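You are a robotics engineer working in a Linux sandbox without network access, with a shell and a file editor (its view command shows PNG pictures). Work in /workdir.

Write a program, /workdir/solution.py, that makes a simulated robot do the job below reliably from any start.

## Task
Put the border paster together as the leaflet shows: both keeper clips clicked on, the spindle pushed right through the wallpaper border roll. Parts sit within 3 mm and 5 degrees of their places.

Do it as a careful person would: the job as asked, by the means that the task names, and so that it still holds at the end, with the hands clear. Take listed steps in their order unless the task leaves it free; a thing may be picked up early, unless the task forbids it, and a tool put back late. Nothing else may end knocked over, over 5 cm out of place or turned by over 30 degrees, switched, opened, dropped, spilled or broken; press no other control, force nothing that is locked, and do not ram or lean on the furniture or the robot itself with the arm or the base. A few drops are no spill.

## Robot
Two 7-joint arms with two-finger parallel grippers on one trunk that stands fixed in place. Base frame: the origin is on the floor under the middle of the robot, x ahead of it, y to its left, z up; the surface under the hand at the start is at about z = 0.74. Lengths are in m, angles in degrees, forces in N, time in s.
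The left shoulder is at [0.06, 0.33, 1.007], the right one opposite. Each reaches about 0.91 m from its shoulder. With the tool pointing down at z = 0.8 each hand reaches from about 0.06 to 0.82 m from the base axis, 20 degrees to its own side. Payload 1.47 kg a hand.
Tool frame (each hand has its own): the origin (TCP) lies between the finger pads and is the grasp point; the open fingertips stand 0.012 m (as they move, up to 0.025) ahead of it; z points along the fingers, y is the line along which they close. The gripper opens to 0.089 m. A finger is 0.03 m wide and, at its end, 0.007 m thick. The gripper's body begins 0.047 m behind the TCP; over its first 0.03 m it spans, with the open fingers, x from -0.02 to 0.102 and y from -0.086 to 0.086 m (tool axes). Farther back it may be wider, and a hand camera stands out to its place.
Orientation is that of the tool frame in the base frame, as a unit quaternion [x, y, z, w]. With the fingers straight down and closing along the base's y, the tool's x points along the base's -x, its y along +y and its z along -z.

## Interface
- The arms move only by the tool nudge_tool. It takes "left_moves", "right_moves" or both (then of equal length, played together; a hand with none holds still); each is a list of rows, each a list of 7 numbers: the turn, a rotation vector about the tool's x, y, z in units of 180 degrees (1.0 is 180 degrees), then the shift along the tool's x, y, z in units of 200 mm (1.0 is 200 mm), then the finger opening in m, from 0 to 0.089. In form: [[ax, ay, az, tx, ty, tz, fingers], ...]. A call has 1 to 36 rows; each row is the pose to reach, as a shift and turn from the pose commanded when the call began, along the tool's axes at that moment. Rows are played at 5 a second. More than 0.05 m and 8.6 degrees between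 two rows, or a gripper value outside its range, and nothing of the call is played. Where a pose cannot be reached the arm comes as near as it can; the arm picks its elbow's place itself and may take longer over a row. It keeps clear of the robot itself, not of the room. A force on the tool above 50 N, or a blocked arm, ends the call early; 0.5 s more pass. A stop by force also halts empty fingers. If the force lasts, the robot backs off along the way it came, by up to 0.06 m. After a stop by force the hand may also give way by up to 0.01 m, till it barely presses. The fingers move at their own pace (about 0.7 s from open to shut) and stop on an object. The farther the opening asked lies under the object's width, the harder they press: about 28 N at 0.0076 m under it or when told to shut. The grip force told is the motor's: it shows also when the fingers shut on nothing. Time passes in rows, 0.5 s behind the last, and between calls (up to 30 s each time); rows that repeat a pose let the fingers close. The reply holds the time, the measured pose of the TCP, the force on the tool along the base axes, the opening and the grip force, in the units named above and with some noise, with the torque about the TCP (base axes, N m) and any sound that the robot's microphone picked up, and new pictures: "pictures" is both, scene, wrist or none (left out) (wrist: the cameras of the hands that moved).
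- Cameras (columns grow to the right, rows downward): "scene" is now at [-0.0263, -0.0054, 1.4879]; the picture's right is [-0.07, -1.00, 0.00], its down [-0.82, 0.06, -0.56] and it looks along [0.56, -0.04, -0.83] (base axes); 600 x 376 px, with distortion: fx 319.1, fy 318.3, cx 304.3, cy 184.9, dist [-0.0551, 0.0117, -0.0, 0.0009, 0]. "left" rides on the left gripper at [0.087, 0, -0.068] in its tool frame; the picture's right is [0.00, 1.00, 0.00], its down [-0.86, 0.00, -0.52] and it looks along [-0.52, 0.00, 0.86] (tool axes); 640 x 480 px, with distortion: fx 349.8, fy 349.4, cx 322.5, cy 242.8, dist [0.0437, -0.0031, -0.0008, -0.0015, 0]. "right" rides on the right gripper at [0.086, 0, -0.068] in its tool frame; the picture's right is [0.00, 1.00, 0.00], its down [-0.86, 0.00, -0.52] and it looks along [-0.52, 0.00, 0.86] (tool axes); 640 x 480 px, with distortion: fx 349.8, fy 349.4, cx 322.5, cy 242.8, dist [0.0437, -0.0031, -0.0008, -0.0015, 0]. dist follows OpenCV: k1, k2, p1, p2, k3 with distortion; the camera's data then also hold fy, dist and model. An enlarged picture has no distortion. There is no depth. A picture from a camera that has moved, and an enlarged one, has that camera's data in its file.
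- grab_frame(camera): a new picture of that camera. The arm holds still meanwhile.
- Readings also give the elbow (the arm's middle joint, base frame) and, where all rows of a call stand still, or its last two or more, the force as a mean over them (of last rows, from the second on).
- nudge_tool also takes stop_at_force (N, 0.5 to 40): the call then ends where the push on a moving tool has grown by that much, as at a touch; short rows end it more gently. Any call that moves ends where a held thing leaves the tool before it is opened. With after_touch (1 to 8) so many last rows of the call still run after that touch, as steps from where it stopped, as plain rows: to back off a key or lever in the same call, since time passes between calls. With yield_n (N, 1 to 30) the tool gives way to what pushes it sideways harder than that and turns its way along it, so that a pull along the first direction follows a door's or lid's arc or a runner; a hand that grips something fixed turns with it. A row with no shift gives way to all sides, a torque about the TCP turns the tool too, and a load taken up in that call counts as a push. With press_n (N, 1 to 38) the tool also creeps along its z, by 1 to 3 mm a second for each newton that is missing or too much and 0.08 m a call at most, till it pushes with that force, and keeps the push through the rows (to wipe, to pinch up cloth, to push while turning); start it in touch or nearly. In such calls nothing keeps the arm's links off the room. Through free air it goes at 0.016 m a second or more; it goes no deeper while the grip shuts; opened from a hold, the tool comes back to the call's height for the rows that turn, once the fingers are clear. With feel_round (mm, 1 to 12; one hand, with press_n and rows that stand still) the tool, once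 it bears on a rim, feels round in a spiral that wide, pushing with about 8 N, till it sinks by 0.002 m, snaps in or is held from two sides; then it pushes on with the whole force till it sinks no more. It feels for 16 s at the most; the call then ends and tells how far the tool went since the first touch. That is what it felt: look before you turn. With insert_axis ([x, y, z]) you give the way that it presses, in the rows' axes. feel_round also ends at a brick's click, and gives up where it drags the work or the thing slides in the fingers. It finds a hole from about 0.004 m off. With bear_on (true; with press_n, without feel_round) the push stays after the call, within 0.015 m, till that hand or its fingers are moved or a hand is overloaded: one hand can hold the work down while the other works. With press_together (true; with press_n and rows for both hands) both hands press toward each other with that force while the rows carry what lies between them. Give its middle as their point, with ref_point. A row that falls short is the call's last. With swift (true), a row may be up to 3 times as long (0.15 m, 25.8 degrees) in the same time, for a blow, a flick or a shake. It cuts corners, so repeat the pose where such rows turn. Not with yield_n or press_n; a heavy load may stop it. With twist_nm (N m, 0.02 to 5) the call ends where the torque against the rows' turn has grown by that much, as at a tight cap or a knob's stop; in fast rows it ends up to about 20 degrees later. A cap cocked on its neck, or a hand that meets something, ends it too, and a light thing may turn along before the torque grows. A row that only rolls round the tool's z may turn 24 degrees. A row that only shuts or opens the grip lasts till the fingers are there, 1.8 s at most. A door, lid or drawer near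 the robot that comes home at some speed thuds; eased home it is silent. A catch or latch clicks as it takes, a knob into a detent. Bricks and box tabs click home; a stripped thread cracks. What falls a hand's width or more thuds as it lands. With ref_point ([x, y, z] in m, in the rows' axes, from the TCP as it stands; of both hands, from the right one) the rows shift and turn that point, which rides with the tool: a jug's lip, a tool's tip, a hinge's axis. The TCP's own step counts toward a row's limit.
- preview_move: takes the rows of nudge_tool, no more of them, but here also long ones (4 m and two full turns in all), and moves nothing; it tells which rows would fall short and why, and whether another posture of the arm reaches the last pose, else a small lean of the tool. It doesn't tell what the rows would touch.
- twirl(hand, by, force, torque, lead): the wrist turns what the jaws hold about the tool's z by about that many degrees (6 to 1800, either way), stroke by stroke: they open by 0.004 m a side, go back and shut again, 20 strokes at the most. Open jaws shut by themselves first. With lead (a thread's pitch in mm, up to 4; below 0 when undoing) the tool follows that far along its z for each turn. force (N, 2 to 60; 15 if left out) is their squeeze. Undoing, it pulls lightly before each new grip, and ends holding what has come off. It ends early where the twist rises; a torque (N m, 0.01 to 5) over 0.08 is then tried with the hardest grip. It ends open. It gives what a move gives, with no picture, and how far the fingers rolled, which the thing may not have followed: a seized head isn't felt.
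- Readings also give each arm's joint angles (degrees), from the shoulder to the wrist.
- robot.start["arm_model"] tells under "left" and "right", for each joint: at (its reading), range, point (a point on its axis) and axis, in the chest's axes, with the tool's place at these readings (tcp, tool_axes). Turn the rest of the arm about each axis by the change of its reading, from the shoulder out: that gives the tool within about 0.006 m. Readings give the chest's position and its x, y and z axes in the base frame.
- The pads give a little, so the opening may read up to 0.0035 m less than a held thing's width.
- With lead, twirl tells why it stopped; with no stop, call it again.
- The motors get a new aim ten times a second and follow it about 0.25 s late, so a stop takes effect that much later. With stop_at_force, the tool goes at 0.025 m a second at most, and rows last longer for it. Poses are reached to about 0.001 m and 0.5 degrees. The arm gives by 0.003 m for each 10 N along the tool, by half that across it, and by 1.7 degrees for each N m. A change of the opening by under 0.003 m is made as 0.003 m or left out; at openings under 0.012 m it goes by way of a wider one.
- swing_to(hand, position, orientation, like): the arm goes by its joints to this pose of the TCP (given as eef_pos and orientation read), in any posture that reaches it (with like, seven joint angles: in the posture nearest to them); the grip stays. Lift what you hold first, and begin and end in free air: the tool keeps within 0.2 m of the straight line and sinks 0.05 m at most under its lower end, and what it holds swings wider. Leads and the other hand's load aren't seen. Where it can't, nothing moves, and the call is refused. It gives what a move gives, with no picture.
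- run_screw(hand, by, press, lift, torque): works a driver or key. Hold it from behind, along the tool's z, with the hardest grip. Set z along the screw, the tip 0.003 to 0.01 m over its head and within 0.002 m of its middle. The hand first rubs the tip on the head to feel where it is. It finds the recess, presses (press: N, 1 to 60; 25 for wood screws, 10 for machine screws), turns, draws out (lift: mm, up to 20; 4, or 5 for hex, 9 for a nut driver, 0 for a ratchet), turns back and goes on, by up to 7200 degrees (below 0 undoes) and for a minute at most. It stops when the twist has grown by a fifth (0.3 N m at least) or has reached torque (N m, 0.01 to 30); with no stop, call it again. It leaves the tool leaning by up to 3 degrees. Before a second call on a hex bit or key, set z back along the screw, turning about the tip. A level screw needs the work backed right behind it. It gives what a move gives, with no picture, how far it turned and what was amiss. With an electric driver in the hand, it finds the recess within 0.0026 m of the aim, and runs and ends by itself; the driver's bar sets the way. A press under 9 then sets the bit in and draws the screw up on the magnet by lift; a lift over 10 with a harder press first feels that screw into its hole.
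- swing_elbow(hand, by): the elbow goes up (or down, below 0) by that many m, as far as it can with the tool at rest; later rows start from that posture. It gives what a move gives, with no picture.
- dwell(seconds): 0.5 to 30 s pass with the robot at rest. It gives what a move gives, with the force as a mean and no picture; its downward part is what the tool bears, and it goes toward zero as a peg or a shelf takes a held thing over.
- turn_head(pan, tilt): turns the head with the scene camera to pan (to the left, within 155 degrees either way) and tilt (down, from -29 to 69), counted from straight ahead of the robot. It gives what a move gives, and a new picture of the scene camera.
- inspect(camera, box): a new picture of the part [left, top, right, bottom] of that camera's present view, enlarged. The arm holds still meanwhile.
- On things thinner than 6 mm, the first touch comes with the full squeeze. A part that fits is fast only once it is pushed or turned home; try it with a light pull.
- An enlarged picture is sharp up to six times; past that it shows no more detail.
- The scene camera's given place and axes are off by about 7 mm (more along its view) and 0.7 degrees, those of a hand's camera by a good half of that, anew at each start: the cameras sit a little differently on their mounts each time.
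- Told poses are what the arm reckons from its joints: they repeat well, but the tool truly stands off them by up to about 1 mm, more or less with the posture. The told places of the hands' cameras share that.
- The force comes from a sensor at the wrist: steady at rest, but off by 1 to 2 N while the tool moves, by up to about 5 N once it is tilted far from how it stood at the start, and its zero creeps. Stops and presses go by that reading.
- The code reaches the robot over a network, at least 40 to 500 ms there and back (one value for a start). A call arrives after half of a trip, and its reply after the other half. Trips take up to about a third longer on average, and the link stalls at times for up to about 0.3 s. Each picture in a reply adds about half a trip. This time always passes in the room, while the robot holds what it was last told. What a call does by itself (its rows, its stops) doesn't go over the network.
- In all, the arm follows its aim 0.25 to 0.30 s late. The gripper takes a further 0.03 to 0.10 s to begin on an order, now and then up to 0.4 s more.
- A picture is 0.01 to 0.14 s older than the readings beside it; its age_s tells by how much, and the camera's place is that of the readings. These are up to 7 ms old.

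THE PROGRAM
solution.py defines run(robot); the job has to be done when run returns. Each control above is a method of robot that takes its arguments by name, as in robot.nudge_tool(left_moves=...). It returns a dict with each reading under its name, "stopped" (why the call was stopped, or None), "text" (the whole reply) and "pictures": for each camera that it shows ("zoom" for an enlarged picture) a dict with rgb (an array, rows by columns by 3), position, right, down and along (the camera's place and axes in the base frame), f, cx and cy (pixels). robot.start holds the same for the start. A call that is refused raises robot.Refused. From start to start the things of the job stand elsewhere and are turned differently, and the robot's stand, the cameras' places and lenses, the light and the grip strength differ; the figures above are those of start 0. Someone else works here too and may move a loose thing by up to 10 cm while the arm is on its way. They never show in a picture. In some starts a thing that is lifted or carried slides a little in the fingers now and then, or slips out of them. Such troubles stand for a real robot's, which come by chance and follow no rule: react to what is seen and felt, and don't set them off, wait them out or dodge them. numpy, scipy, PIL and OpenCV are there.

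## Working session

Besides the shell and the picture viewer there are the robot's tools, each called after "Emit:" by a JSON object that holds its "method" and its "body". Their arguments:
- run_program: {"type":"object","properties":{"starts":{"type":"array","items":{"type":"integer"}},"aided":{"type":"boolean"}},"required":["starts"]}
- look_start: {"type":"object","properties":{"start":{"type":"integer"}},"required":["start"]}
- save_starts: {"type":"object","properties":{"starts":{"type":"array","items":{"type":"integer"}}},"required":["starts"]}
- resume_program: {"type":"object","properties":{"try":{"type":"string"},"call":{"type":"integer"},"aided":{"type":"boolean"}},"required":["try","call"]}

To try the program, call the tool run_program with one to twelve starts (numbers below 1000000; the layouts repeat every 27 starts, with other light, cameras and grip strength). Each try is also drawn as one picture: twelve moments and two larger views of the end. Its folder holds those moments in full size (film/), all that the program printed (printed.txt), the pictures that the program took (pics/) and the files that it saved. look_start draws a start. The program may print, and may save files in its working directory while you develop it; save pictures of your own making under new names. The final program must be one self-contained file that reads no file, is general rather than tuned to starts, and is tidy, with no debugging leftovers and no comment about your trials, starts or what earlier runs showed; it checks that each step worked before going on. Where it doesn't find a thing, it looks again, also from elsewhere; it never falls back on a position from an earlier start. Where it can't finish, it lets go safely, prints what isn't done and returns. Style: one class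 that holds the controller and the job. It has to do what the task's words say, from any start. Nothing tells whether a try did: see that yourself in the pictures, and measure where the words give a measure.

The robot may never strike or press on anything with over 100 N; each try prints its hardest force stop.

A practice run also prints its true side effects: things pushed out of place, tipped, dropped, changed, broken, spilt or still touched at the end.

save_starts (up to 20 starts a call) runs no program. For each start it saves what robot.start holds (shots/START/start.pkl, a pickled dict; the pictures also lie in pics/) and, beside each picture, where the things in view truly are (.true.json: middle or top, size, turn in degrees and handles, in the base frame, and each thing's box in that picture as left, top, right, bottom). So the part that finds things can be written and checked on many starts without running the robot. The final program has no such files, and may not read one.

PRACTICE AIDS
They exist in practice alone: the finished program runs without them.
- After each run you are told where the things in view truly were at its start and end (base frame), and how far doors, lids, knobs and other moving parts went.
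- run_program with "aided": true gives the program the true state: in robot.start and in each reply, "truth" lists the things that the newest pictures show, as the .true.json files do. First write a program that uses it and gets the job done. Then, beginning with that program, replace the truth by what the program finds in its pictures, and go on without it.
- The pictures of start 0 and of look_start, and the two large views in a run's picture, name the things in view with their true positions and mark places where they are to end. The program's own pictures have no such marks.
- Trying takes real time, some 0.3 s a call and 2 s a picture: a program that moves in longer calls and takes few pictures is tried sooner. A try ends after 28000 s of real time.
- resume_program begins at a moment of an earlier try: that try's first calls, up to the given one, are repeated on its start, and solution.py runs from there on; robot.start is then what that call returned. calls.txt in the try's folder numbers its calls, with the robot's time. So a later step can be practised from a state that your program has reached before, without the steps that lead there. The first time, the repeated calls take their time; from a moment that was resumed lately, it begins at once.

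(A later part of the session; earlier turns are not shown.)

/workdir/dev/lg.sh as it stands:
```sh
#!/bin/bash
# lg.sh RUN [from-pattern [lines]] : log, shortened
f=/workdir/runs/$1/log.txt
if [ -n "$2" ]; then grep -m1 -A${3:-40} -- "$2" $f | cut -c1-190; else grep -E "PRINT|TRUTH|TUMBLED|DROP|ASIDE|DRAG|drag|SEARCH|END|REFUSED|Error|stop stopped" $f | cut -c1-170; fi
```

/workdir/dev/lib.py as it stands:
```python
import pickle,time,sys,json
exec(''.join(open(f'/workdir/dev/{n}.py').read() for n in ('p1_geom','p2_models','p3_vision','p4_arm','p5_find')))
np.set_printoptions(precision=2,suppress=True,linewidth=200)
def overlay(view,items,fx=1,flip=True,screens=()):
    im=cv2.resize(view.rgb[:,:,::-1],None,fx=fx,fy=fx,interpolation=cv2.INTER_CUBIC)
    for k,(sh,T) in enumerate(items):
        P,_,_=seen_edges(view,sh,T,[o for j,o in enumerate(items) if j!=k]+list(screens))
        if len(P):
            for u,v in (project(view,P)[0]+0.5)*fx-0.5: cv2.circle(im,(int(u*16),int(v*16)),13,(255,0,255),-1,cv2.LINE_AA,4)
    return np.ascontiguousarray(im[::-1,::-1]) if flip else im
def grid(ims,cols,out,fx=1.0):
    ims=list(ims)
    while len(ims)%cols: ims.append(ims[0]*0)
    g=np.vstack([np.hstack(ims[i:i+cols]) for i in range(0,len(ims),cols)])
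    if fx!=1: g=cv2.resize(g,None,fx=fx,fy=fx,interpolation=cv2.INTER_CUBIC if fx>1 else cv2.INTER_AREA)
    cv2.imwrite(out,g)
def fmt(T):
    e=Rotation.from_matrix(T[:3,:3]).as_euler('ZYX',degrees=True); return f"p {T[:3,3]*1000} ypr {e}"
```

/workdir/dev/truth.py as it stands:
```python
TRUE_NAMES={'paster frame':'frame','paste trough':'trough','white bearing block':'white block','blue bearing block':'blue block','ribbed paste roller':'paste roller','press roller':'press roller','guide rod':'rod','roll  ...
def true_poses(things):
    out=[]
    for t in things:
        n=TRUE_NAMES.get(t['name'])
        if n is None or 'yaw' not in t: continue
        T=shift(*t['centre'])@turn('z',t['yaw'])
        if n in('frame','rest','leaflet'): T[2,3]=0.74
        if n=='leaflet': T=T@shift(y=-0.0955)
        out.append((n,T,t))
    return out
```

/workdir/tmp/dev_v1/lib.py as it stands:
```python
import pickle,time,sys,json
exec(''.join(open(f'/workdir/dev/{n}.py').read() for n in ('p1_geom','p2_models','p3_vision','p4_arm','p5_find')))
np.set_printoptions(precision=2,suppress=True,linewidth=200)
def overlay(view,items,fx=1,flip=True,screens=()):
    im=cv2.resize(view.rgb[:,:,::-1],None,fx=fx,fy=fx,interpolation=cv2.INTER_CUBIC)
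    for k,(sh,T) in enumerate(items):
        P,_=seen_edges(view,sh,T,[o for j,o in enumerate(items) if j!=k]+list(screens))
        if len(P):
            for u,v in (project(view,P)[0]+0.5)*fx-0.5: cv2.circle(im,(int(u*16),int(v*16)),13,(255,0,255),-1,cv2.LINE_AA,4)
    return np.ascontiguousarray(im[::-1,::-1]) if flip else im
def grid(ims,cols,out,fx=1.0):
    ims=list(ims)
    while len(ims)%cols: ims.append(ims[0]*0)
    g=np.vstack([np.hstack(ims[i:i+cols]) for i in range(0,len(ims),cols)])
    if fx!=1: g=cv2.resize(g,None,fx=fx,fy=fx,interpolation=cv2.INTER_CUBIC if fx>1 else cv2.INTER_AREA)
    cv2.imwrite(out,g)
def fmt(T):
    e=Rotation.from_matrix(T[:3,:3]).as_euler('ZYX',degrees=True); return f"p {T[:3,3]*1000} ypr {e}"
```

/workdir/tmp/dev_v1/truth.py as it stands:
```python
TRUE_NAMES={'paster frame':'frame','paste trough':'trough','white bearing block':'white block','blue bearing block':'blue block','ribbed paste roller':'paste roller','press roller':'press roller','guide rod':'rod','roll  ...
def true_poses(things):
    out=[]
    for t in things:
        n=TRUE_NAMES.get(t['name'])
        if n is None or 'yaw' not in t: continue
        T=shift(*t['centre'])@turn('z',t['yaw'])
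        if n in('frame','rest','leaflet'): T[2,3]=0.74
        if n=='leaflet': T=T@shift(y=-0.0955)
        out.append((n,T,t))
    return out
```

```bash
cd /workdir && dev/lg.sh 021_start116 'STEP trough' 50 | cut -c1-165
```

```text
[76] STEP trough #38
[111]   #41 discover new trough unfound []
[111]   #41 observe trough  moved trough53
[115]   #44 observe trough  moved trough6
[122]   took right cost 0.5 tilt 0 gaps 24/8 g 56.2 F 28.5 q [24, 8, 0, 145, 0, 27, 105]
[129]   #51 held 0.41/304 slid [0.3, 0.9, 0.1] frame [-1.1, 1.4, 0.6, 0.1, -0.1, -0.1] off [0.4, -0.7, 106.2, -0.1, 0.1, -0.1] lag [-0.7, 0.1, 0.3]
[132]    #52 feel 6 stop short 73.1 [-0.2, -0.2, 0.2]
[132]   #53 held 0.51/366 slid [8.7, -0.3, 1.1] frame [1.1, -0.3, -0.2, -0.0, 0.0, -0.0] off [-10.2, 0.9, 93.6, -0.1, 1.2, 0.1] lag [0.0, 0.7, 0.0]
[135]    #54 feel 6 stop short 81.3 [-0.5, -0.2, 0.8]
[136]    #55 feel 6 stop short 93.9 [-0.7, -0.3, 1.8]
[151]    #56 ROUND ['uch: [-0.0006, -0.0014, -0.0257]'] : it sank and bears again, or is held from two sid
[151]   #57 held 0.18/351 slid [7.4, 0.2, -1.1] off [-15.8, 0.3, 65.8, 0.1, 0.5, 0.8] lag [0.0, 0.0, 0.0]
[157]   #60 held 0.12/364 slid [0.3, -0.0, -0.2] off [-0.0, -0.2, 20.6, 0.4, 0.1, 0.1] lag [0.1, -0.2, -0.0]
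[160]    #61 feel 6 ran short 3.3 [-0.7, -0.4, 5.5]
[161]    #62 feel 6 stop short 15.4 [0.1, 0.2, -0.1]
[179]    #63 ROUND ['ouch: [-0.0012, 0.0003, -0.0034]'] 
[179]   #64 held 0.21/365 slid [2.0, 1.7, 8.6] off [-2.2, -0.7, 8.5, 0.9, 5.2, -0.2] lag [0.0, 0.0, 0.0]
[183]    #66 feel 10 ran short 9.4 [0.2, 0.6, -0.6]
[183]   #67 held 0.24/326 slid [2.1, -0.4, -1.1] frame [0.0, -2.9, -0.1, 0.0, -0.0, -0.8] off [-2.9, -4.3, 14.0, -0.7, -0.4, 0.4] lag [0.0, 0.0, 0.0]
[185]    #68 feel 6 ran short 2.7 [0.6, 4.1, 0.8]
[187]    #69 feel 6 stop short 10.6 [0.4, 1.6, -0.8]
[205]    #70 ROUND ['touch: [-0.0008, 0.002, -0.0039]'] 
[205]   #71 held 0.30/303 slid [0.3, -0.2, -1.4] off [-3.4, -1.6, -1.7, 0.1, -3.7, 1.6] lag [0.0, 0.0, 0.0]
[209]    #73 feel 10 ran short 5.6 [0.2, 4.1, -1.5]
[209]   #74 held 0.29/364 slid [-0.1, 0.1, -0.1] off [-1.1, -2.8, 15.2, 0.1, 0.4, 0.4] lag [-1.3, -2.5, -4.9]
[212]    #75 feel 6 ran short 4.2 [0.7, 3.1, 0.2]
[213]    #76 feel 6 stop short 4.7 [0.7, 3.2, 0.7]
[213]   #77 held 0.25/352 slid [-0.1, -0.7, -0.5] off [-1.1, -0.2, 3.4, 0.1, -0.3, 0.4] lag [-0.3, -2.0, 0.0]
[217]   #80 held 0.24/364 slid [-0.0, -0.1, 0.0] off [-1.1, -2.1, 20.0, 0.1, 0.4, 0.4] lag [-0.2, -1.6, -0.2]
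[220]    #81 feel 6 stop short 6.4 [0.3, 3.9, -1.4]
[221]    #82 feel 6 stop short 14.5 [0.5, 2.7, -1.3]
[239]    #83 ROUND ['touch: [-0.001, 0.0009, -0.0033]'] 
[239]   #84 held 0.31/329 slid [0.3, 0.0, -0.4] off [-2.0, -0.4, -0.9, -0.1, -3.0, 0.7] lag [0.0, 0.0, 0.0]
[245]   #89 fitted 0.93/366 [0.2, -0.2, 0.2, -0.1, 0.5, 0.6] true 
[245] STEP white block 2 #89
[260]   took right cost 0.5 tilt 0 gaps 24/8 g 18.7 F 27.4 q [45, -1, 0, 157, 0, 24, 12]
[267]   #101 held 0.96/244 slid [-0.6, 0.2, 0.0] frame [-0.7, 0.0, 0.4, -0.1, 0.0, 0.0] off [0.2, 0.9, 79.1, 0.1, -0.1, -0.3] lag [-0.3, 0.5, 0.7]
[272]    #103 feel 6 stop short 57.9 [-0.1, 0.3, 0.5]
[282]    #104 ROUND ['touch: [-0.0015, -0.002, 0.0001]'] : it sank and bears again, or is held from two sid
[282]   #105 held 0.41/77 slid [0.3, -0.1, -0.1] frame [1.4, -0.6, -0.3, -0.1, -0.0, 0.5] off [-0.3, -0.5, 0.5, 0.6, 0.7, -0.2] lag [0.0, 0.0, 0.0]
[287]   #109 fitted 0.94/150 [-0.4, 0.0, 0.0, 0.0, 0.2, 0.0] true 
[287] STEP white block 1 #109
[306]   took left cost 0.4 tilt 0 gaps 24/8 g 18.7 F 27.6 q [67, 51, 0, 73, 0, 56, 15]
[314]   #121 held 0.98/245 slid [0.2, 0.4, -0.5] frame [1.0, -0.7, 0.6, -0.1, -0.1, 0.2] off [-1.5, 0.3, 77.4, 0.7, -0.0, -0.1] lag [-0.7, -0.0, -0.5]
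[319]    #123 feel 6 stop short 57.7 [-1.2, 0.5, -0.5]
[329]    #124 ROUND ['touch: [-0.0012, 0.0008, 0.0001]']  it sank and bears again, or is held from two side
[329]   #125 held 0.91/55 slid [0.2, -0.1, -0.2] off [-0.1, -0.9, 0.5, 1.0, -0.6, 0.5] lag [0.0, 0.0, 0.0]
[334]   #129 fitted 0.82/143 [0.0, -0.3, 0.0, -0.1, -0.2, 0.5] true 
[334] STEP paste roller #129
[353]   took right cost 0.0 tilt 0 gaps 24/8 g 43.9 F 27.9 q [69, 46, 0, 79, 0, 55, -26]
[361]   #141 held 0.85/241 slid [0.1, 0.0, 0.0] frame [-1.0, 0.8, 0.2, 0.0, -0.1, -0.2] off [1.5, -1.0, 84.5, 0.1, -0.3, 0.3] lag [0.1, -0.2, -0.0]
```

```bash
cd /workdir && python3 dev/rv.py 021_start116 41 44 51 53
```

```text
(no output)
```

View /workdir/tmp/v.png

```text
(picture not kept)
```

```bash
cd /workdir && cat dev/p3_vision.py
```

```text
# ---------------------------------------------------------------- pictures

SHARP, ROUGH = 4, 18


def make_view(picture, pose, doubt, tint):
    """A picture without distortion, its camera's pose, by how many pixels that may mislead, and the table's tint."""
    lens = np.array([[picture["f"], 0, picture["cx"]], [0, picture.get("fy", picture["f"]), picture["cy"]], [0, 0, 1]])
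    rgb = np.ascontiguousarray(picture["rgb"])
    source = cv2.initUndistortRectifyMap(lens, np.array(picture.get("dist", [0] * 5), float), None, lens,
                                         rgb.shape[1::-1], cv2.CV_32FC2)[0]
    valid = np.all((source > 3) & (source < np.array(rgb.shape[1::-1]) - 4), axis=2)
    rgb = cv2.remap(rgb, source, None, cv2.INTER_CUBIC, borderMode=cv2.BORDER_REPLICATE)
    return SimpleNamespace(rgb=rgb, valid=valid, lens=lens, pose=pose, screens=[], layers={}, doubt=doubt, tint=tint)


def told_pose(picture):
    pose = shift(*picture["position"])
    pose[:3, :3] = Rotation.from_matrix(np.array([picture[key] for key in ("right", "down", "along")]).T).as_matrix()
    return pose


def project(view, points):
    """Pixels and depths of points."""
    local = (np.atleast_2d(points) - view.pose[:3, 3]) @ view.pose[:3, :3]
    depth = np.maximum(local[:, 2], 5 * MM)
    return local[:, :2] / depth[:, None] * view.lens.diagonal()[:2] + view.lens[:2, 2], depth


def rays(view, pixels):
    flat = (np.atleast_2d(pixels) - view.lens[:2, 2]) / view.lens.diagonal()[:2]
    return unit(np.c_[flat, np.ones(len(flat))]) @ view.pose[:3, :3].T


def on_level(view, pixels, height):
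    ray = rays(view, pixels)
    return view.pose[:3, 3] + ray * (height - view.pose[2, 3]) / np.minimum(ray[:, 2:], -0.05)


def in_picture(view, points):
    column, row = np.clip(project(view, points)[0], 0, np.array(view.valid.shape[::-1]) - 1).round().astype(int).T
    return view.valid[row, column]


def hidden(eye, points, shape, pose, margin=-0.15 * MM):
    """Which of the points the model hides from the eye."""
    sights, middle = eye - points, eye - pose[:3, 3]
    near = middle @ middle - (sights @ middle) ** 2 / np.einsum("ij,ij->i", sights, sights) < (shape.radius + 5 * MM) ** 2
    result = np.zeros(len(points), bool)
    if near.any():
        normals = np.float32(pose[:3, :3] @ shape.planes[:, :3].T)
        height = np.float32(points[near] - pose[:3, 3]) @ normals + np.float32(shape.planes[:, 3] - margin)
        rate = np.float32(sights[near]) @ normals
        rate[np.abs(rate) < 1e-9] = 1e-9
        crossing = -height / rate
        enter = np.maximum.reduceat(np.where(rate < 0, crossing, 0), shape.firsts, axis=1)
        leave = np.minimum.reduceat(np.where(rate > 0, crossing, 1), shape.firsts, axis=1)
        result[near] = (np.maximum(enter, 0) < np.minimum(leave, 1)).any(axis=1)
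    return result


def seen_edges(view, shape, pose, screens=()):
    """Points on the edges and outlines that the view should show, their directions, and how vague they are."""
    eye = view.pose[:3, 3]
    points, ways, haze = [shape.edge_points], [shape.edge_ways], [0.0] * len(shape.edge_points)
    for piece in shape.lathes:
        local, up = apply(inverse(pose @ piece.pose), eye), (pose @ piece.pose)[2, :3]
        for (x0, r0), (x1, r1) in zip(piece.profile, piece.profile[1:]):
            if x1 - x0 < 3 * MM:
                continue
            facing, girth = local[1:], 1.0
            cosine = (r0 + (r1 - r0) / (x1 - x0) * (local[0] - x0)) / np.hypot(*facing)
            if max(r0, r1) < STEEL_RADIUS * MM:
                # Steel seems to end where it mirrors the horizon.
                facing, girth, cosine = unit(facing) + unit(up[1:]), STEEL_GIRTH, 0.66
            for side in (-1, 1) if abs(cosine) < 1 else ():
                phase = heading(facing) * DEG + side * np.arccos(cosine)
                ends = apply(piece.pose, np.outer([r0, r1], [0, np.cos(phase), np.sin(phase)]) * girth + [[x0, 0, 0], [x1, 0, 0]])
                points.append(along(*ends, shape.step))
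                ways.append(np.tile(unit(ends[1] - ends[0]), (len(points[-1]), 1)))
                haze += [0.22 * r0 * (girth > 1)] * len(points[-1])
    points, ways = apply(pose, np.vstack(points)), np.vstack(ways) @ pose[:3, :3].T
    keep = in_picture(view, points)
    keep &= np.linalg.norm(np.cross(unit(points - eye), ways), axis=1) > 0.2
    keep[keep] = ~hidden(eye, points[keep], shape, pose)
    for other, other_pose in list(screens) + view.screens + [(rider, pose @ place) for rider, place in shape.riders]:
        keep[keep] = ~hidden(eye, points[keep], other, other_pose, 0.3 * MM)
    return points[keep], ways[keep], np.array(haze)[keep]


def softened(view, blur):
    """The picture as lightness and two colour channels, blurred."""
    if blur not in view.layers:
        lab = cv2.cvtColor(view.rgb.astype(np.float32) / 255, cv2.COLOR_RGB2Lab)
        view.layers[blur] = cv2.GaussianBlur(lab * np.float32([1, 1.3, 1.3]), (0, 0), blur)
    return view.layers[blur]


def edge_matches(view, points, ways, haze, reach):
    """Looks across each edge for the nearest clear step in the picture."""
    pixels, depth = project(view, points)
    tangent = unit(project(view, points + ways * 0.1 * MM)[0] - pixels)
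    normal = tangent[:, ::-1] * [1, -1]
    size = np.median(depth) / view.lens[0, 0]
    spans = np.maximum(2.5, np.hypot(reach, 1.5 * haze) / size)
    span = spans.max()
    stride = 2 ** max(0, int(np.ceil(np.log2(span / 7))))
    offsets = np.arange(-int(span / stride) - 2, int(span / stride) + 3) * stride
    image = softened(view, 0.6 * stride)
    profile = 0
    for aside in (-1.5, 0, 1.5):
        spots = pixels[:, None] + normal[:, None] * offsets[:, None] + tangent[:, None] * aside * stride
        profile = profile + cv2.remap(image, spots.astype(np.float32), None, cv2.INTER_LINEAR,
                                      borderMode=cv2.BORDER_REPLICATE) / 3
    slope = np.linalg.norm(profile[:, 2:] - profile[:, :-2], axis=2)
    before, middle, after = slope[:, :-2], slope[:, 1:-1], slope[:, 2:]
    place = offsets[2:-2] + stride * np.clip(0.5 * (before - after) / np.minimum(before - 2 * middle + after, -1e-6), -1, 1)
    merit = np.where((middle >= before) & (middle >= after), middle ** 2 / (middle ** 2 + 36), 0)
    best = np.argmax(merit * np.exp(-(place / spans[:, None]) ** 2), axis=1)
    rows = np.arange(len(points))
    found = pixels + normal * place[rows, best, None]
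    # The edge found lies in a plane through the eye; a point's miss is its distance from that plane.
    across = unit(np.cross(rays(view, found), rays(view, found + tangent)))
    return SimpleNamespace(points=points, ways=ways, across=across, eye=np.tile(view.pose[:3, 3], (len(points), 1)),
                           weight=merit[rows, best], noise=np.hypot(np.hypot(0.12 * MM, 0.35 * size), haze))


def gather_matches(views, shape, pose, reach, screens=()):
    matches = []
    for view in views:
        points, ways, haze = seen_edges(view, shape, pose, screens)
        if len(points):
            matches.append(edge_matches(view, points, ways, haze, reach))
    if not matches:
        return None
    return SimpleNamespace(**{key: np.concatenate([getattr(match, key) for match in matches])
                              for key in vars(matches[0])})


def fit_edges(views, shape, pose, spread, reach, screens=(), axes=None, change=np.zeros(6)):
    """Fits a model's pose to pictures.

    spread tells how far the pose may be off: turns about and shifts along axes
    (those of the base, at the model, if none are given). The result's share is
    the part of the model's visible edges that the pictures bear out.
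    """
    axes = shift(*pose[:3, 3]) if axes is None else axes
    body = inverse(axes) @ pose
    prior = 1 / np.asarray(spread, float) ** 2
    reaches = [reach * 0.6 ** step for step in range(9) if reach * 0.6 ** step > 0.6 * MM] + [0.6 * MM] * 2
    for reach in reaches:
        pose = axes @ twist(change) @ body
        match = gather_matches(views, shape, pose, reach, screens)
        if match is None or len(match.points) < 10:
            return SimpleNamespace(pose=pose, share=0.0, count=0, doubt=np.asarray(spread))
        points = apply(inverse(axes @ twist(change)), match.points)
        across, eye = match.across @ axes[:3, :3], apply(inverse(axes), match.eye)
        for width in (0.8, 0.6, 0.4, 0.3):
            moved = apply(twist(change), points)
            miss = np.sum((moved - eye) * across, axis=1)
            scale = np.maximum(match.noise * 1.5, reach * width)
            # Neighbouring points err together, so each counts for a fraction only.
            weight = 0.1 * match.weight / (1 + (miss / scale) ** 2) ** 2 / scale ** 2
            slopes = np.c_[np.cross(moved - change[3:], across), across]
            normal = slopes.T @ (slopes * weight[:, None]) + np.diag(prior)
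            change = change - np.linalg.solve(normal, slopes.T @ (weight * miss) + prior * change)
    # The few edges at the ends of a long part count for more than the many along it.
    lengthwise = np.abs(match.ways @ pose[:3, 0]) > 0.7
    counts = np.where(lengthwise, lengthwise.sum(), len(miss) - lengthwise.sum())
    share = np.average((np.abs(miss) < 2.5 * match.noise) & (match.weight > 0.15), weights=(counts + 10.0) ** -0.5)
    return SimpleNamespace(pose=axes @ twist(change) @ body, share=share, count=len(miss),
                           doubt=np.sqrt(np.linalg.inv(normal).diagonal()))


def best_fit(views, shape, pose, spread, reach, screens, nudges, axes=None):
    """The best of fits begun at the pose and beside it, as one edge is easily taken for the next."""
    best = fit_edges(views, shape, pose, spread, reach, screens, axes)
    for nudge, side in itertools.product(nudges, (1, -1)):
        if best.share > 0.93:
            break
        fit = fit_edges(views, shape, pose, spread, reach, screens, axes, side * np.array(nudge) * ([DEG] * 3 + [MM] * 3))
        if fit.share > best.share + 0.015 and fit.count > 0.7 * best.count:
            best = fit
    return best
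```

```bash
cd /workdir && cat dev/p5_find.py
```

```text
# ---------------------------------------------------------------- finding things

FACES = (turn("x", 0), turn("y", 90), turn("x", 90), turn("x", 180))


def ramp(values, zero, one):
    return np.clip((values - zero) / (one - zero), 0, 1)


def tones_of(rgb):
    """Each pixel's lightness, redness and blueness. A camera's colour cast only adds a constant to them."""
    logs = np.log(cv2.GaussianBlur(rgb, (0, 0), 0.7).astype(np.float32) + 6)
    return np.dstack([logs[..., 1], logs[..., 0] - logs[..., 1], logs[..., 2] - logs[..., 1]])


def table_tint(picture):
    """The redness and blueness of the brown table, the warmest large area in a picture."""
    tones = tones_of(np.ascontiguousarray(picture["rgb"])).reshape(-1, 3)
    tints = tones[tones[:, 0] > np.median(tones[:, 0]) - 0.8, 1:]
    warmth = tints[:, 0] - tints[:, 1]
    tint = np.median(tints[warmth >= np.percentile(warmth, 80)], axis=0)
    for _ in range(5):
        misses = np.abs(tints - tint).max(axis=1)
        tint = np.median(tints[misses < misses.min() + 0.08], axis=0)
    return tint


def colour_map(view, colour):
    """How surely each pixel has a colour. Hues and lightness are taken relative to the table's."""
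    if "colours" not in view.layers:
        tones = tones_of(view.rgb)
        brown = np.abs(tones[..., 1:] - view.tint).max(axis=2) < 0.09
        table = np.median(tones[brown], axis=0) if brown.mean() > 0.03 else (np.median(tones[..., 0]), *view.tint)
        light, red, blue = np.moveaxis(tones - np.float32(table), 2, 0)
        cool, lime = (blue - red) / 2, -(red + blue)
        grey = ramp(cool, 0.08, 0.16) * ramp(np.abs(lime), 0.24, 0.14) * ramp(blue, 0.52, 0.42)
        warm, orange = ramp(blue, -0.1, -0.25), ramp(red + 0.25 * blue, -0.1, -0.04)
        sheen = ramp(light, 0.3, 0.45) * np.maximum(ramp(np.abs(lime), 0.12, 0.06) * ramp(cool, 0.15, 0.08),
                                                    ramp(tones[..., :2].sum(axis=2), 5.45, 5.52) * ramp(blue, 0.0, -0.08))
        view.layers["colours"] = {
            "green": ramp(lime, 0.1, 0.22) * ramp(red, -0.25, -0.35) * ramp(blue, -0.25, -0.15),
            "blue": ramp(blue, 0.42, 0.52),
            "red": ramp(red, 0.15, 0.3) * ramp(blue + 0.5 * red, -0.2, -0.05),
            "orange": np.maximum(warm * orange, sheen),
            "yellow": warm * ramp(lime, 0.2, 0.35) * (1 - orange),
            "wood": ramp(lime + 0.75 * cool, 0.05, 0.09) * ramp(lime, 0.4, 0.3) * ramp(cool, 0.16, 0.1),
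            "grey": grey,
            "whiteness": np.clip(light + blue + cool, -0.2, 1),
            "pale": grey * ramp(light, -0.4, -0.1),
            "dark": grey * ramp(light, 0.7, 0.4),
            "printed": np.maximum(ramp(np.hypot(red, blue), 0.09, 0.17), ramp(light, 0.5, 0.7))}
    return view.layers["colours"][colour]


def outlines(view, shape, pose):
    """The model's convex pieces as polygons of pixels; what lies behind the camera is cut off."""
    corners, polygons = apply(pose, shape.corners), []
    depths = (corners - view.pose[:3, 3]) @ view.pose[:3, 2] - 15 * MM
    cuts = np.cumsum([len(solid) for solid in shape.solids])[:-1]
    if depths.min() > 0:
        return np.split(project(view, corners)[0], cuts)
    for solid, depth in zip(np.split(corners, cuts), np.split(depths, cuts)):
        front, back = np.nonzero((depth[:, None] > 0) & (depth <= 0))
        cut = solid[front] + (solid[back] - solid[front]) * (depth[front] / (depth[front] - depth[back]))[:, None]
        if depth.max() > 0:
            polygons.append(project(view, np.vstack([solid[depth > 0], cut]))[0])
    return polygons


def painted(polygons, size, corner=(0, 0), scale=1.0):
    mask = np.zeros(size, np.uint8)
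    for polygon in polygons:
        cv2.fillConvexPoly(mask, cv2.convexHull(((polygon - corner) * scale * 8).astype(np.int32)), 1, shift=3)
    return mask


def grown(mask, by):
    return cv2.dilate(mask, cv2.getStructuringElement(cv2.MORPH_ELLIPSE, (2 * int(by) + 1,) * 2))


def without_riders(view, shape, pose, size, corner=(0, 0), scale=1.0):
    """A mask that leaves out what is fitted to a thing."""
    polygons = [polygon for rider, place in shape.riders for polygon in outlines(view, rider, pose @ place)]
    return 1 - grown(painted(polygons, size, corner, scale), 1)


def mark_unexplained(views, things):
    """Notes in each view the pixels that neither the fingers nor the known things account for."""
    for view in views:
        view.free = view.valid.copy()
        for shape, pose in view.screens:
            view.free &= grown(painted(outlines(view, shape, pose), view.free.shape), view.doubt) == 0
        for thing in things:
            margin = 1 + view.doubt // 5 + 10 * (thing.name == "leaflet")
            covered = grown(painted(outlines(view, thing.kind.shape, thing.pose), view.free.shape), margin) > 0
            view.free &= ~(covered & (colour_map(view, thing.kind.colour) > 0.3))


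def screens_of(things):
    return [(thing.kind.shape, thing.pose) for thing in things]


def points_shown(view, shape, pose, things):
    """Points all over a thing, and which of them lie in the picture with nothing before them."""
    points = apply(pose, shape.skin[::len(shape.skin) // 300 + 1])
    shown = in_picture(view, points)
    for other, other_pose in screens_of(things) + view.screens:
        if shown.any():
            shown[shown] = ~hidden(view.pose[:3, 3], points[shown], other, other_pose)
    return points, shown


def share_shown(view, shape, pose, things):
    return points_shown(view, shape, pose, things)[1].mean()


def colour_share(views, kind, pose, things):
    """How much of what should show of a thing has its colour."""
    colours = []
    for view in views:
        points, shown = points_shown(view, kind.shape, pose, things)
        columns, rows = project(view, points[shown])[0].round().astype(int).T
        colours += list(colour_map(view, kind.colour)[rows, columns])
    return np.mean(colours) if colours else 0.0


def likeness(view, kind, pose):
    """How well the thing's colour fills its outline with bare table round it, and how much of it is judged."""
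    inside = painted(outlines(view, kind.shape, pose), view.free.shape)
    width = np.clip(5 * MM * view.lens[0, 0] / project(view, pose[:3, 3])[1][0], 3, 12)
    bare = without_riders(view, kind.shape, pose, view.free.shape) > 0
    band, inside = bare & (grown(inside, width) > grown(inside, 1)) & (view.free | ~view.valid), bare & (inside > 0)
    if (inside & view.free).sum() < 30 or band.sum() < 30:
        return 0.0, 0.0
    colour = colour_map(view, kind.colour)
    around = np.maximum(0.6 * colour_map(view, "printed"), np.maximum(colour, colour_map(view, "grey")))
    judged = view.free[inside].mean() * in_picture(view, apply(pose, kind.shape.skin[::10])).mean()
    return colour[inside & view.free].mean() - around[band].mean(), judged


def laid(kind, face, floor):
    """The pose over the base's origin in which a thing lies on one of its faces."""
    return raised(face, floor - apply(face, kind.shape.corners)[:, 2].min())


def resting(kind, table):
    """The ways a thing is found lying at first."""
    return [shift(z=table + height) for height in kind.axle_heights] or [laid(kind, FACES[0], table)]


def is_tumbled(thing):
    return not thing.kind.round and thing.pose[2, 2] < 0.7


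def bedded(kind, pose, table, things):
    """The pose in which a round part lies on the table and on what is under it, once it has rolled off any brink."""
    profile = kind.shape.lathes[0].profile
    xs = np.linspace(profile[0, 0], profile[-1, 0], 100)
    radii = np.interp(xs, *profile.T)
    radii *= np.where(radii < STEEL_RADIUS * MM, STEEL_GIRTH, 1)
    axes, points = at(turn("z", heading(pose[:, 0])), pose[:3, 3] * [1, 1, 0]), np.zeros((0, 3))
    for thing in things:
        skin = apply(inverse(axes) @ thing.pose, thing.kind.shape.skin)
        stands_firm = not thing.kind.round and thing.name != "leaflet"
        under = stands_firm | (skin[:, 2] < pose[2, 3] + skin[:, 0] * pose[2, 0])
        points = np.vstack([points, skin[under & (np.abs(skin[:, 1]) < radii.max())]])
    slopes, beds = np.linspace(-0.8, 0.8, 321), []
    for play in np.array(list(itertools.product((0, -5, 5), (0, -1.5, 1.5, -3, 3), (0,)))) * MM:
        x, y, z = (points + play).T
        index, heights = np.searchsorted(xs[:-1], x), table + radii
        under = (np.abs(x) < xs[-2]) & (np.abs(y) < 0.5 * radii[index])
        np.maximum.at(heights, index[under], z[under] + np.sqrt(radii[index[under]] ** 2 - y[under] ** 2))
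        middles = (heights - np.outer(slopes, xs)).max(axis=1)
        beds.append((middles.min(), slopes[middles.argmin()]))
    height, slope = beds[0] if beds[0][0] < min(beds)[0] + 2 * MM else min(beds)
    return raised(axes, height) @ turn("y", -np.arctan(slope) / DEG)


def seen_alike(view, kind, pose, goal):
    """A round part's goal pose, slid level so that the picture shows it where it shows the other pose."""
    axis = np.outer(np.linspace(*kind.shape.bounds[0, :, 0], 21), [1, 0, 0])
    anchor = np.average(axis, axis=0, weights=in_picture(view, apply(pose, axis)) + 1e-6)
    point = apply(goal, anchor)
    return shift(*(on_level(view, project(view, apply(pose, anchor))[0], point[2])[0] - point)) @ goal


def settle(views, kind, pose, table, things, reach=5 * MM, thorough=True):
    """Fits a loose thing to pictures. One that nearly lies on the table or on another thing is taken to do so."""
    def fit_from(start, is_borne):
        tilt, height = (0.05 * DEG * doubt, 0.25 * MM * doubt) if is_borne else (2.5 * DEG, 5 * MM)
        nudges = [(0, 0, 0, 4, 0, 0), (0, 0, 0, 0, 4, 0), (0, 0, 0, 10, 0, 0)] if thorough else []
        return best_fit(views, kind.shape, start, [tilt, tilt, 8 * DEG, 8 * MM, 8 * MM, height], reach,
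                        screens_of(things), nudges, at(turn("z", heading(start[:, 0])), start[:3, 3]))

    doubt = views[0].doubt
    if not kind.round:
        axis = np.argmax(np.abs(pose[2, :3]))
        up = pose[:3, axis] * np.sign(pose[2, axis])
        level = at(twist(np.r_[np.cross(up, [0, 0, 1]), 0, 0, 0]) @ pose, pose[:3, 3])
        sink = apply(level, kind.shape.corners)[:, 2].min() - table
        return fit_from(raised(level, -sink), True) if up[2] > 0.998 and abs(sink) < 5 * MM else fit_from(pose, False)
    if not thorough:
        return fit_from(pose, False)
    # One picture hardly tells a slim part's height, so each way in which it could be borne is tried.
    lies = [at(turn("z", heading(pose[:, 0])), [*pose[:2, 3], table + axle]) for axle in kind.axle_heights]
    starts, fits = [(pose, lie) for lie in [bedded(kind, pose, table, things), *lies]], []
    for seen, lie in starts:
        start = seen_alike(views[0], kind, seen, lie)
        if len(fits) < 5 and all(gap_between(start, fit.pose) > 3 * MM for _, fit in fits):
            fit = fit_from(start, True)
            bed = bedded(kind, fit.pose, table, things)
            is_borne = abs((bed - fit.pose)[2, 3]) + 0.06 * abs((bed - fit.pose)[2, 0]) < 3 * MM
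            if is_borne and fit.share > 0.85:
                return fit
            fits.append((fit.share + 0.25 * is_borne, fit))
            starts.append((fit.pose, bed))
    free = fit_from(pose, False)
    return max(fits + [(free.share - 0.05, free)], key=lambda found: found[0])[1]


def lacks_knob(views, kind, pose):
    """The spindle's shaft looks alike both ways round, so its dark knob has to show at the right end."""
    shares = []
    for view in views if kind.knob else ():
        inside = painted(outlines(view, kind.knob, pose), view.free.shape) > 0
        if (inside & view.free).sum() > 30 + 0.6 * inside.sum():
            shares.append(colour_map(view, "dark")[inside & view.free].mean())
    return max(shares, default=1) < 0.4


def merit(views, kind, fit, least_judged=0.3):
    """How well the pictures bear out a fit; below zero they do not."""
    contrasts, judged = np.array([likeness(view, kind, fit.pose) for view in views]).T
    if fit.count < 40 or judged.max() < least_judged or lacks_knob(views, kind, fit.pose):
        return -1.0
    contrast = np.average(contrasts, weights=judged)
    worth = min(contrast - 0.2, fit.share - 0.35, (contrast + fit.share) / 2 - 0.55) + 0.05 * fit.share
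    return worth + 0.05 * min(judged.sum() - judged.max(), 1)


def can_lie(view, kind, pose, table, things):
    """Whether a thing seen so could lie so: borne by something, and not inside anything."""
    points = apply(pose, kind.shape.skin[::len(kind.shape.skin) // 600 + 1])
    depths = [depth_in(thing.kind.shape, apply(inverse(thing.pose), points)) for thing in things
              if np.linalg.norm((thing.pose - pose)[:3, 3]) < kind.shape.radius + thing.kind.shape.radius]
    foot, slack = points[:, 2].min() - table, (3 + 0.7 * view.doubt) * MM
    return (foot > -slack and all(np.sum(depth > 3 * MM) < 3 for depth in depths)
            and (foot < slack or any(depth.max() > -4 * MM for depth in depths)))


def best_shift(view, kind, pose, evidence, scale, window):
    """Slides the thing's outline over a window of the picture. Returns the best score and the pose there."""
    polygons = outlines(view, kind.shape, pose)
    if not polygons:
        return -1.0, pose
    corners = np.vstack(polygons)
    corner = np.floor(np.maximum(corners.min(axis=0), -150) * scale) - 5
    size = (np.minimum(corners.max(axis=0), 790) * scale - corner + 6).astype(int)
    if size.min() < 1:
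        return -1.0, pose
    inside = painted(polygons, size[::-1], corner / scale, scale)
    bare = without_riders(view, kind.shape, pose, size[::-1], corner / scale, scale)
    band, inside = bare * (grown(inside, 3) - inside), bare * inside
    template = inside / max(inside.sum(), 1) - band / max(band.sum(), 1)
    margin = int(window * scale) + 1
    crop = cv2.warpAffine(evidence, np.c_[np.eye(2), margin - corner], tuple(size + 2 * margin), flags=cv2.INTER_NEAREST)
    _, score, _, spot = cv2.minMaxLoc(cv2.matchTemplate(crop, template.astype(np.float32), cv2.TM_CCORR))
    pixel = project(view, pose[:3, 3])[0] + (np.array(spot) - margin) / scale
    return score, at(pose, on_level(view, pixel, pose[2, 3])[0])


def guesses(view, kind, table):
    """Yields poses at which a thing's outline covers its colour in a picture, the likeliest first."""
    colour = colour_map(view, kind.colour)
    solid = cv2.erode(((colour > 0.5) & view.free).astype(np.uint8), np.ones((3, 3)))
    large = kind.shape.radius > 0.11
    cell = (320 if large else 160) // (1 + (view.pose[2, 3] > table + 0.6))
    step = 10 if kind.shape.radius > 0.06 else 20
    found = []
    for top, left in itertools.product(range(0, 480, cell), range(0, 640, cell)):
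        rows, columns = np.nonzero(solid[top:top + cell, left:left + cell])
        if len(rows) < 20:
            continue
        pixel = np.array([left + columns.mean(), top + rows.mean()])
        spot = on_level(view, pixel, table)[0]
        if spot[0] > 1.15 or abs(spot[1]) > 0.75:
            continue
        scale = min(1.0, np.linalg.norm(spot - view.pose[:3, 3]) / view.lens[0, 0] / ((4 if large else 2) * MM))
        evidence = cv2.resize((colour - 0.5) * view.free, None, fx=scale, fy=scale, interpolation=cv2.INTER_AREA)
        for lie in resting(kind, table):
            spot = on_level(view, pixel, lie[2, 3])[0]
            for yaw in range(0, 360 // len(kind.twins), step):
                score, pose = best_shift(view, kind, at(turn("z", yaw) @ lie, spot), evidence, scale, 0.65 * cell)
                found.append((score, pose, evidence, scale))
    tried = []
    for score, pose, evidence, scale in sorted(found, key=lambda guess: -guess[0]):
        if score < 0.2 or len(tried) >= (10 if kind.round else 5):
            break
        if all(np.linalg.norm((pose - other)[:3, 3]) > 0.015 or gap_between(at(pose, other[:3, 3]), other) > 0.05
               for other in tried):
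            tried.append(pose)
            for spread in (step / 2, step / 4):
                score, pose = max((best_shift(view, kind, at(turn("z", yaw) @ pose, pose[:3, 3]), evidence, scale, 25)
                                   for yaw in (-spread, 0, spread)), key=lambda guess: guess[0])
            if score > 0.25:
                yield from [pose] + [pose @ shift(x=-0.012) @ turn("z", 180)] * bool(kind.knob)


def find(view, views, kind, table, things):
    """Searches a picture for an upright thing, and checks each guess by all the pictures. Returns the best fit or None."""
    best = None
    for pose in guesses(view, kind, table):
        fit = settle([view], kind, pose, table, things, (12 if kind.shape.radius > 0.11 else 5) * MM, False)
        if merit([view], kind, fit, 0.45) < -0.1 or in_picture(view, apply(fit.pose, kind.shape.skin[::10])).mean() < 0.8:
            continue
        witnesses = [other for other in views if other is view or share_shown(other, kind.shape, fit.pose, things) > 0.4]
        fit = settle(witnesses, kind, fit.pose, table, things, 4 * MM)
        fit.merit, fit.view = merit(witnesses, kind, fit, 0.55), view
        if fit.merit > (best.merit if best else 0) and can_lie(view, kind, fit.pose, table, things):
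            best = fit
    return best


def votes_for(views, kind):
    """A function that tells for points how many of the pictures show the thing's colour there."""
    maps = [cv2.GaussianBlur(np.float32(np.where(view.free, 1.4 * colour_map(view, kind.colour) - 0.4, -0.1 * view.valid)),
                             (0, 0), 1.5) for view in views]

    def votes(points):
        total = 0
        for view, evidence in zip(views, maps):
            columns, rows = np.clip(project(view, points.reshape(-1, 3))[0], 0, np.array(evidence.shape[::-1]) - 1).astype(int).T
            total = total + evidence[rows, columns]
        return total.reshape(points.shape[:-1])

    return votes


def tumbled_guesses(views, kind, table):
    """Poses at which a thing fills its colour in several pictures: at any slant, and flat on each of its faces."""
    def scores(spins, spots):
        points = np.einsum("nij,pj->npi", spins.as_matrix(), np.vstack([core, shell])) + spots[:, None]
        found, sunk = votes(points), np.maximum(0, table - points[:, :len(core), 2].min(axis=1))
        return found[:, :len(core)].mean(axis=1) - 0.4 * found[:, len(core):].mean(axis=1) - 40 * sunk

    def climb(spins, spots, freedom, count):
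        """The best throws climb on by ever smaller random steps. Returns their (score, pose), the best first."""
        best = np.argsort(-scores(spins, spots))[:count]
        for size in 0.87 ** np.arange(22):
            steps = size * freedom * random.normal(size=(30 * count, 6)) * (np.arange(30 * count) % 30 > 0)[:, None]
            spins = Rotation.from_rotvec(steps[:, :3] * 0.25) * spins[np.repeat(best, 30)]
            spots = spots[np.repeat(best, 30)] + steps[:, 3:] * 8 * MM
            found = scores(spins, spots)
            best = found.reshape(count, 30).argmax(axis=1) + 30 * np.arange(count)
        return [(found[index], twist(np.r_[spins[index].as_rotvec(), spots[index]])) for index in best[np.argsort(-found[best])]]

    random, votes, seeds = np.random.default_rng(0), votes_for(views, kind), []
    core = random.choice(kind.shape.skin, 70)
    shell = core[:40] + unit(core[:40] / kind.shape.bounds[0, 1] ** 2) * 10 * MM
    for view in views:
        pixels = np.argwhere(cv2.erode(np.uint8((colour_map(view, kind.colour) > 0.5) & view.free), np.ones((3, 3))))[:, ::-1]
        seeds += [on_level(view, random.choice(pixels, 400), table + z) for z in np.arange(0.004, 0.13, 0.005) if len(pixels)]
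    seeds = np.vstack(seeds + [np.zeros((0, 3))])
    seeds = seeds[(votes(seeds) > 1.4) & (np.linalg.norm(seeds[:, :2] - [0.5, 0], axis=1) < 0.7)]
    if len(seeds) < 5:
        return []
    spins, slanted, guesses = Rotation.random(20000, random), [], []
    for _, pose in climb(spins, random.choice(seeds, len(spins)) - spins.apply(random.choice(core, len(spins))), np.ones(6), 40):
        if len(slanted) < 3 and all(np.linalg.norm((pose - other)[:3, 3]) > 0.02 for other in slanted):
            slanted.append(pose)
            # An outline hardly tells which face is up.
            spins = Rotation.from_matrix(pose[:3, :3]) * Rotation.create_group("C2" if kind.round else "O")
            found = scores(spins, np.tile(pose[:3, 3], (len(spins), 1)))
            guesses += [twist(np.r_[spin, pose[:3, 3]]) for spin in spins.as_rotvec()[found > 0.75 * found.max()]]
    for face, floor in itertools.product(FACES[:2 if kind.round else 4], (table, table + FLOOR_Z * MM)):
        spins = Rotation.from_rotvec(np.outer(random.uniform(-np.pi, np.pi, 3000), [0, 0, 1])) * Rotation.from_matrix(face[:3, :3])
        spots = (random.choice(seeds, len(spins)) - spins.apply(random.choice(core, len(spins)))) * [1, 1, 0]
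        flat = climb(spins, spots + laid(kind, face, floor)[:3, 3], np.array([0, 0, 1, 1, 1, 0]), 6)
        guesses += [at(turn("z", yaw) @ pose, pose[:3, 3]) for score, pose in flat if score > 0 for yaw in (0, 180)]
    return guesses


def find_tumbled(views, kind, table, things):
    """Searches pictures from several sides for a thing that may lie any way, on anything. Returns a fit or None."""
    def fit_from(pose, nudges):
        witnesses = sorted(views, key=lambda view: -share_shown(view, kind.shape, at(np.eye(4), pose[:3, 3]), things))[:4]
        fit = best_fit(witnesses, kind.shape, pose, [8 * DEG] * 3 + [5 * MM] * 3, 4 * MM, screens_of(things), nudges)
        fit.view, fit.support = witnesses[0], fit.count * (fit.share - 0.33)
        fit.colour = colour_share(witnesses, kind, fit.pose, things)
        return fit

    starts, nudges = [], np.diag([10, 10, 10, 3, 3, 3])
    for pose in tumbled_guesses(views, kind, table):
        if all(gap_between(pose @ twin, start) > 0.02 for start in starts for twin in kind.twins):
            starts.append(pose)
    roughs = sorted((fit_from(pose, ()) for pose in starts), key=lambda fit: -fit.support)
    flips = (FACES[0], shift(x=-0.012) @ turn("z", 180) if kind.knob else FACES[3])
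    fits = [fit_from(fit.pose @ flip, nudges) for fit in roughs[:3] for flip in flips]
    fits = [fit for fit in fits if fit.share > 0.55 and fit.colour > 0.55 and not lacks_knob(views, kind, fit.pose)
            and can_lie(fit.view, kind, fit.pose, table, things)]
    return max(fits, key=lambda fit: fit.support, default=None)


def find_leaflet(views, frame):
    """The leaflet's pose or None. It faces the robot from behind the frame, its white foot on the brown table."""
    cell, best = 4 * MM, (0.22, None)
    foot = np.zeros((16, 114), np.uint8)
    foot[4:, 4:-4] = 1
    rim = foot - cv2.erode(foot, np.ones((7, 7)))
    template = np.float32(rim / rim.sum() - (1 - foot) / (1 - foot).sum())
    ahead, aside = np.mgrid[:110, :240] * cell
    pictures = [np.dstack([colour_map(view, "whiteness") * view.free, view.free]).astype(np.float32) for view in views]
    for yaw in np.arange(-116, -63, 1.5):
        axes = shift(*frame[:3, 3]) @ turn("z", yaw) @ shift(-0.48, 0.06)
        points = apply(axes, np.dstack([aside, ahead, 0 * ahead]).reshape(-1, 3))
        plan = sum(cv2.remap(picture, np.float32(project(view, points)[0]).reshape(110, 240, 2), None, cv2.INTER_LINEAR)
                   for view, picture in zip(views, pictures))
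        _, score, _, spot = cv2.minMaxLoc(cv2.matchTemplate(plan[..., 0] / (plan[..., 1] + 0.01), template, cv2.TM_CCORR))
        if score > best[0]:
            best = score, axes @ shift((spot[0] + 56.5) * cell, (spot[1] + 3.5) * cell)
    return best[1]


def fit_held(view, kind, grip, things):
    """Fits a held thing. The pads leave it free only to slide and to swing in their plane."""
    pose = view.tool @ grip
    axes = view.tool @ shift(z=0.01)
    spread = [0.3 * DEG, 4 * DEG, 0.3 * DEG, 4 * MM, 0.3 * MM, 2 * MM]
    nudges = [(0, 0, 0, 4, 0, 0), (0, 0, 0, 0, 0, 4), (0, 6, 0, 0, 0, 0), (0, 0, 0, 8, 0, 0), (0, 12, 0, 0, 0, 0)]
    return best_fit([view], kind.shape, pose, spread, 3 * MM, screens_of(things), nudges, axes)
```

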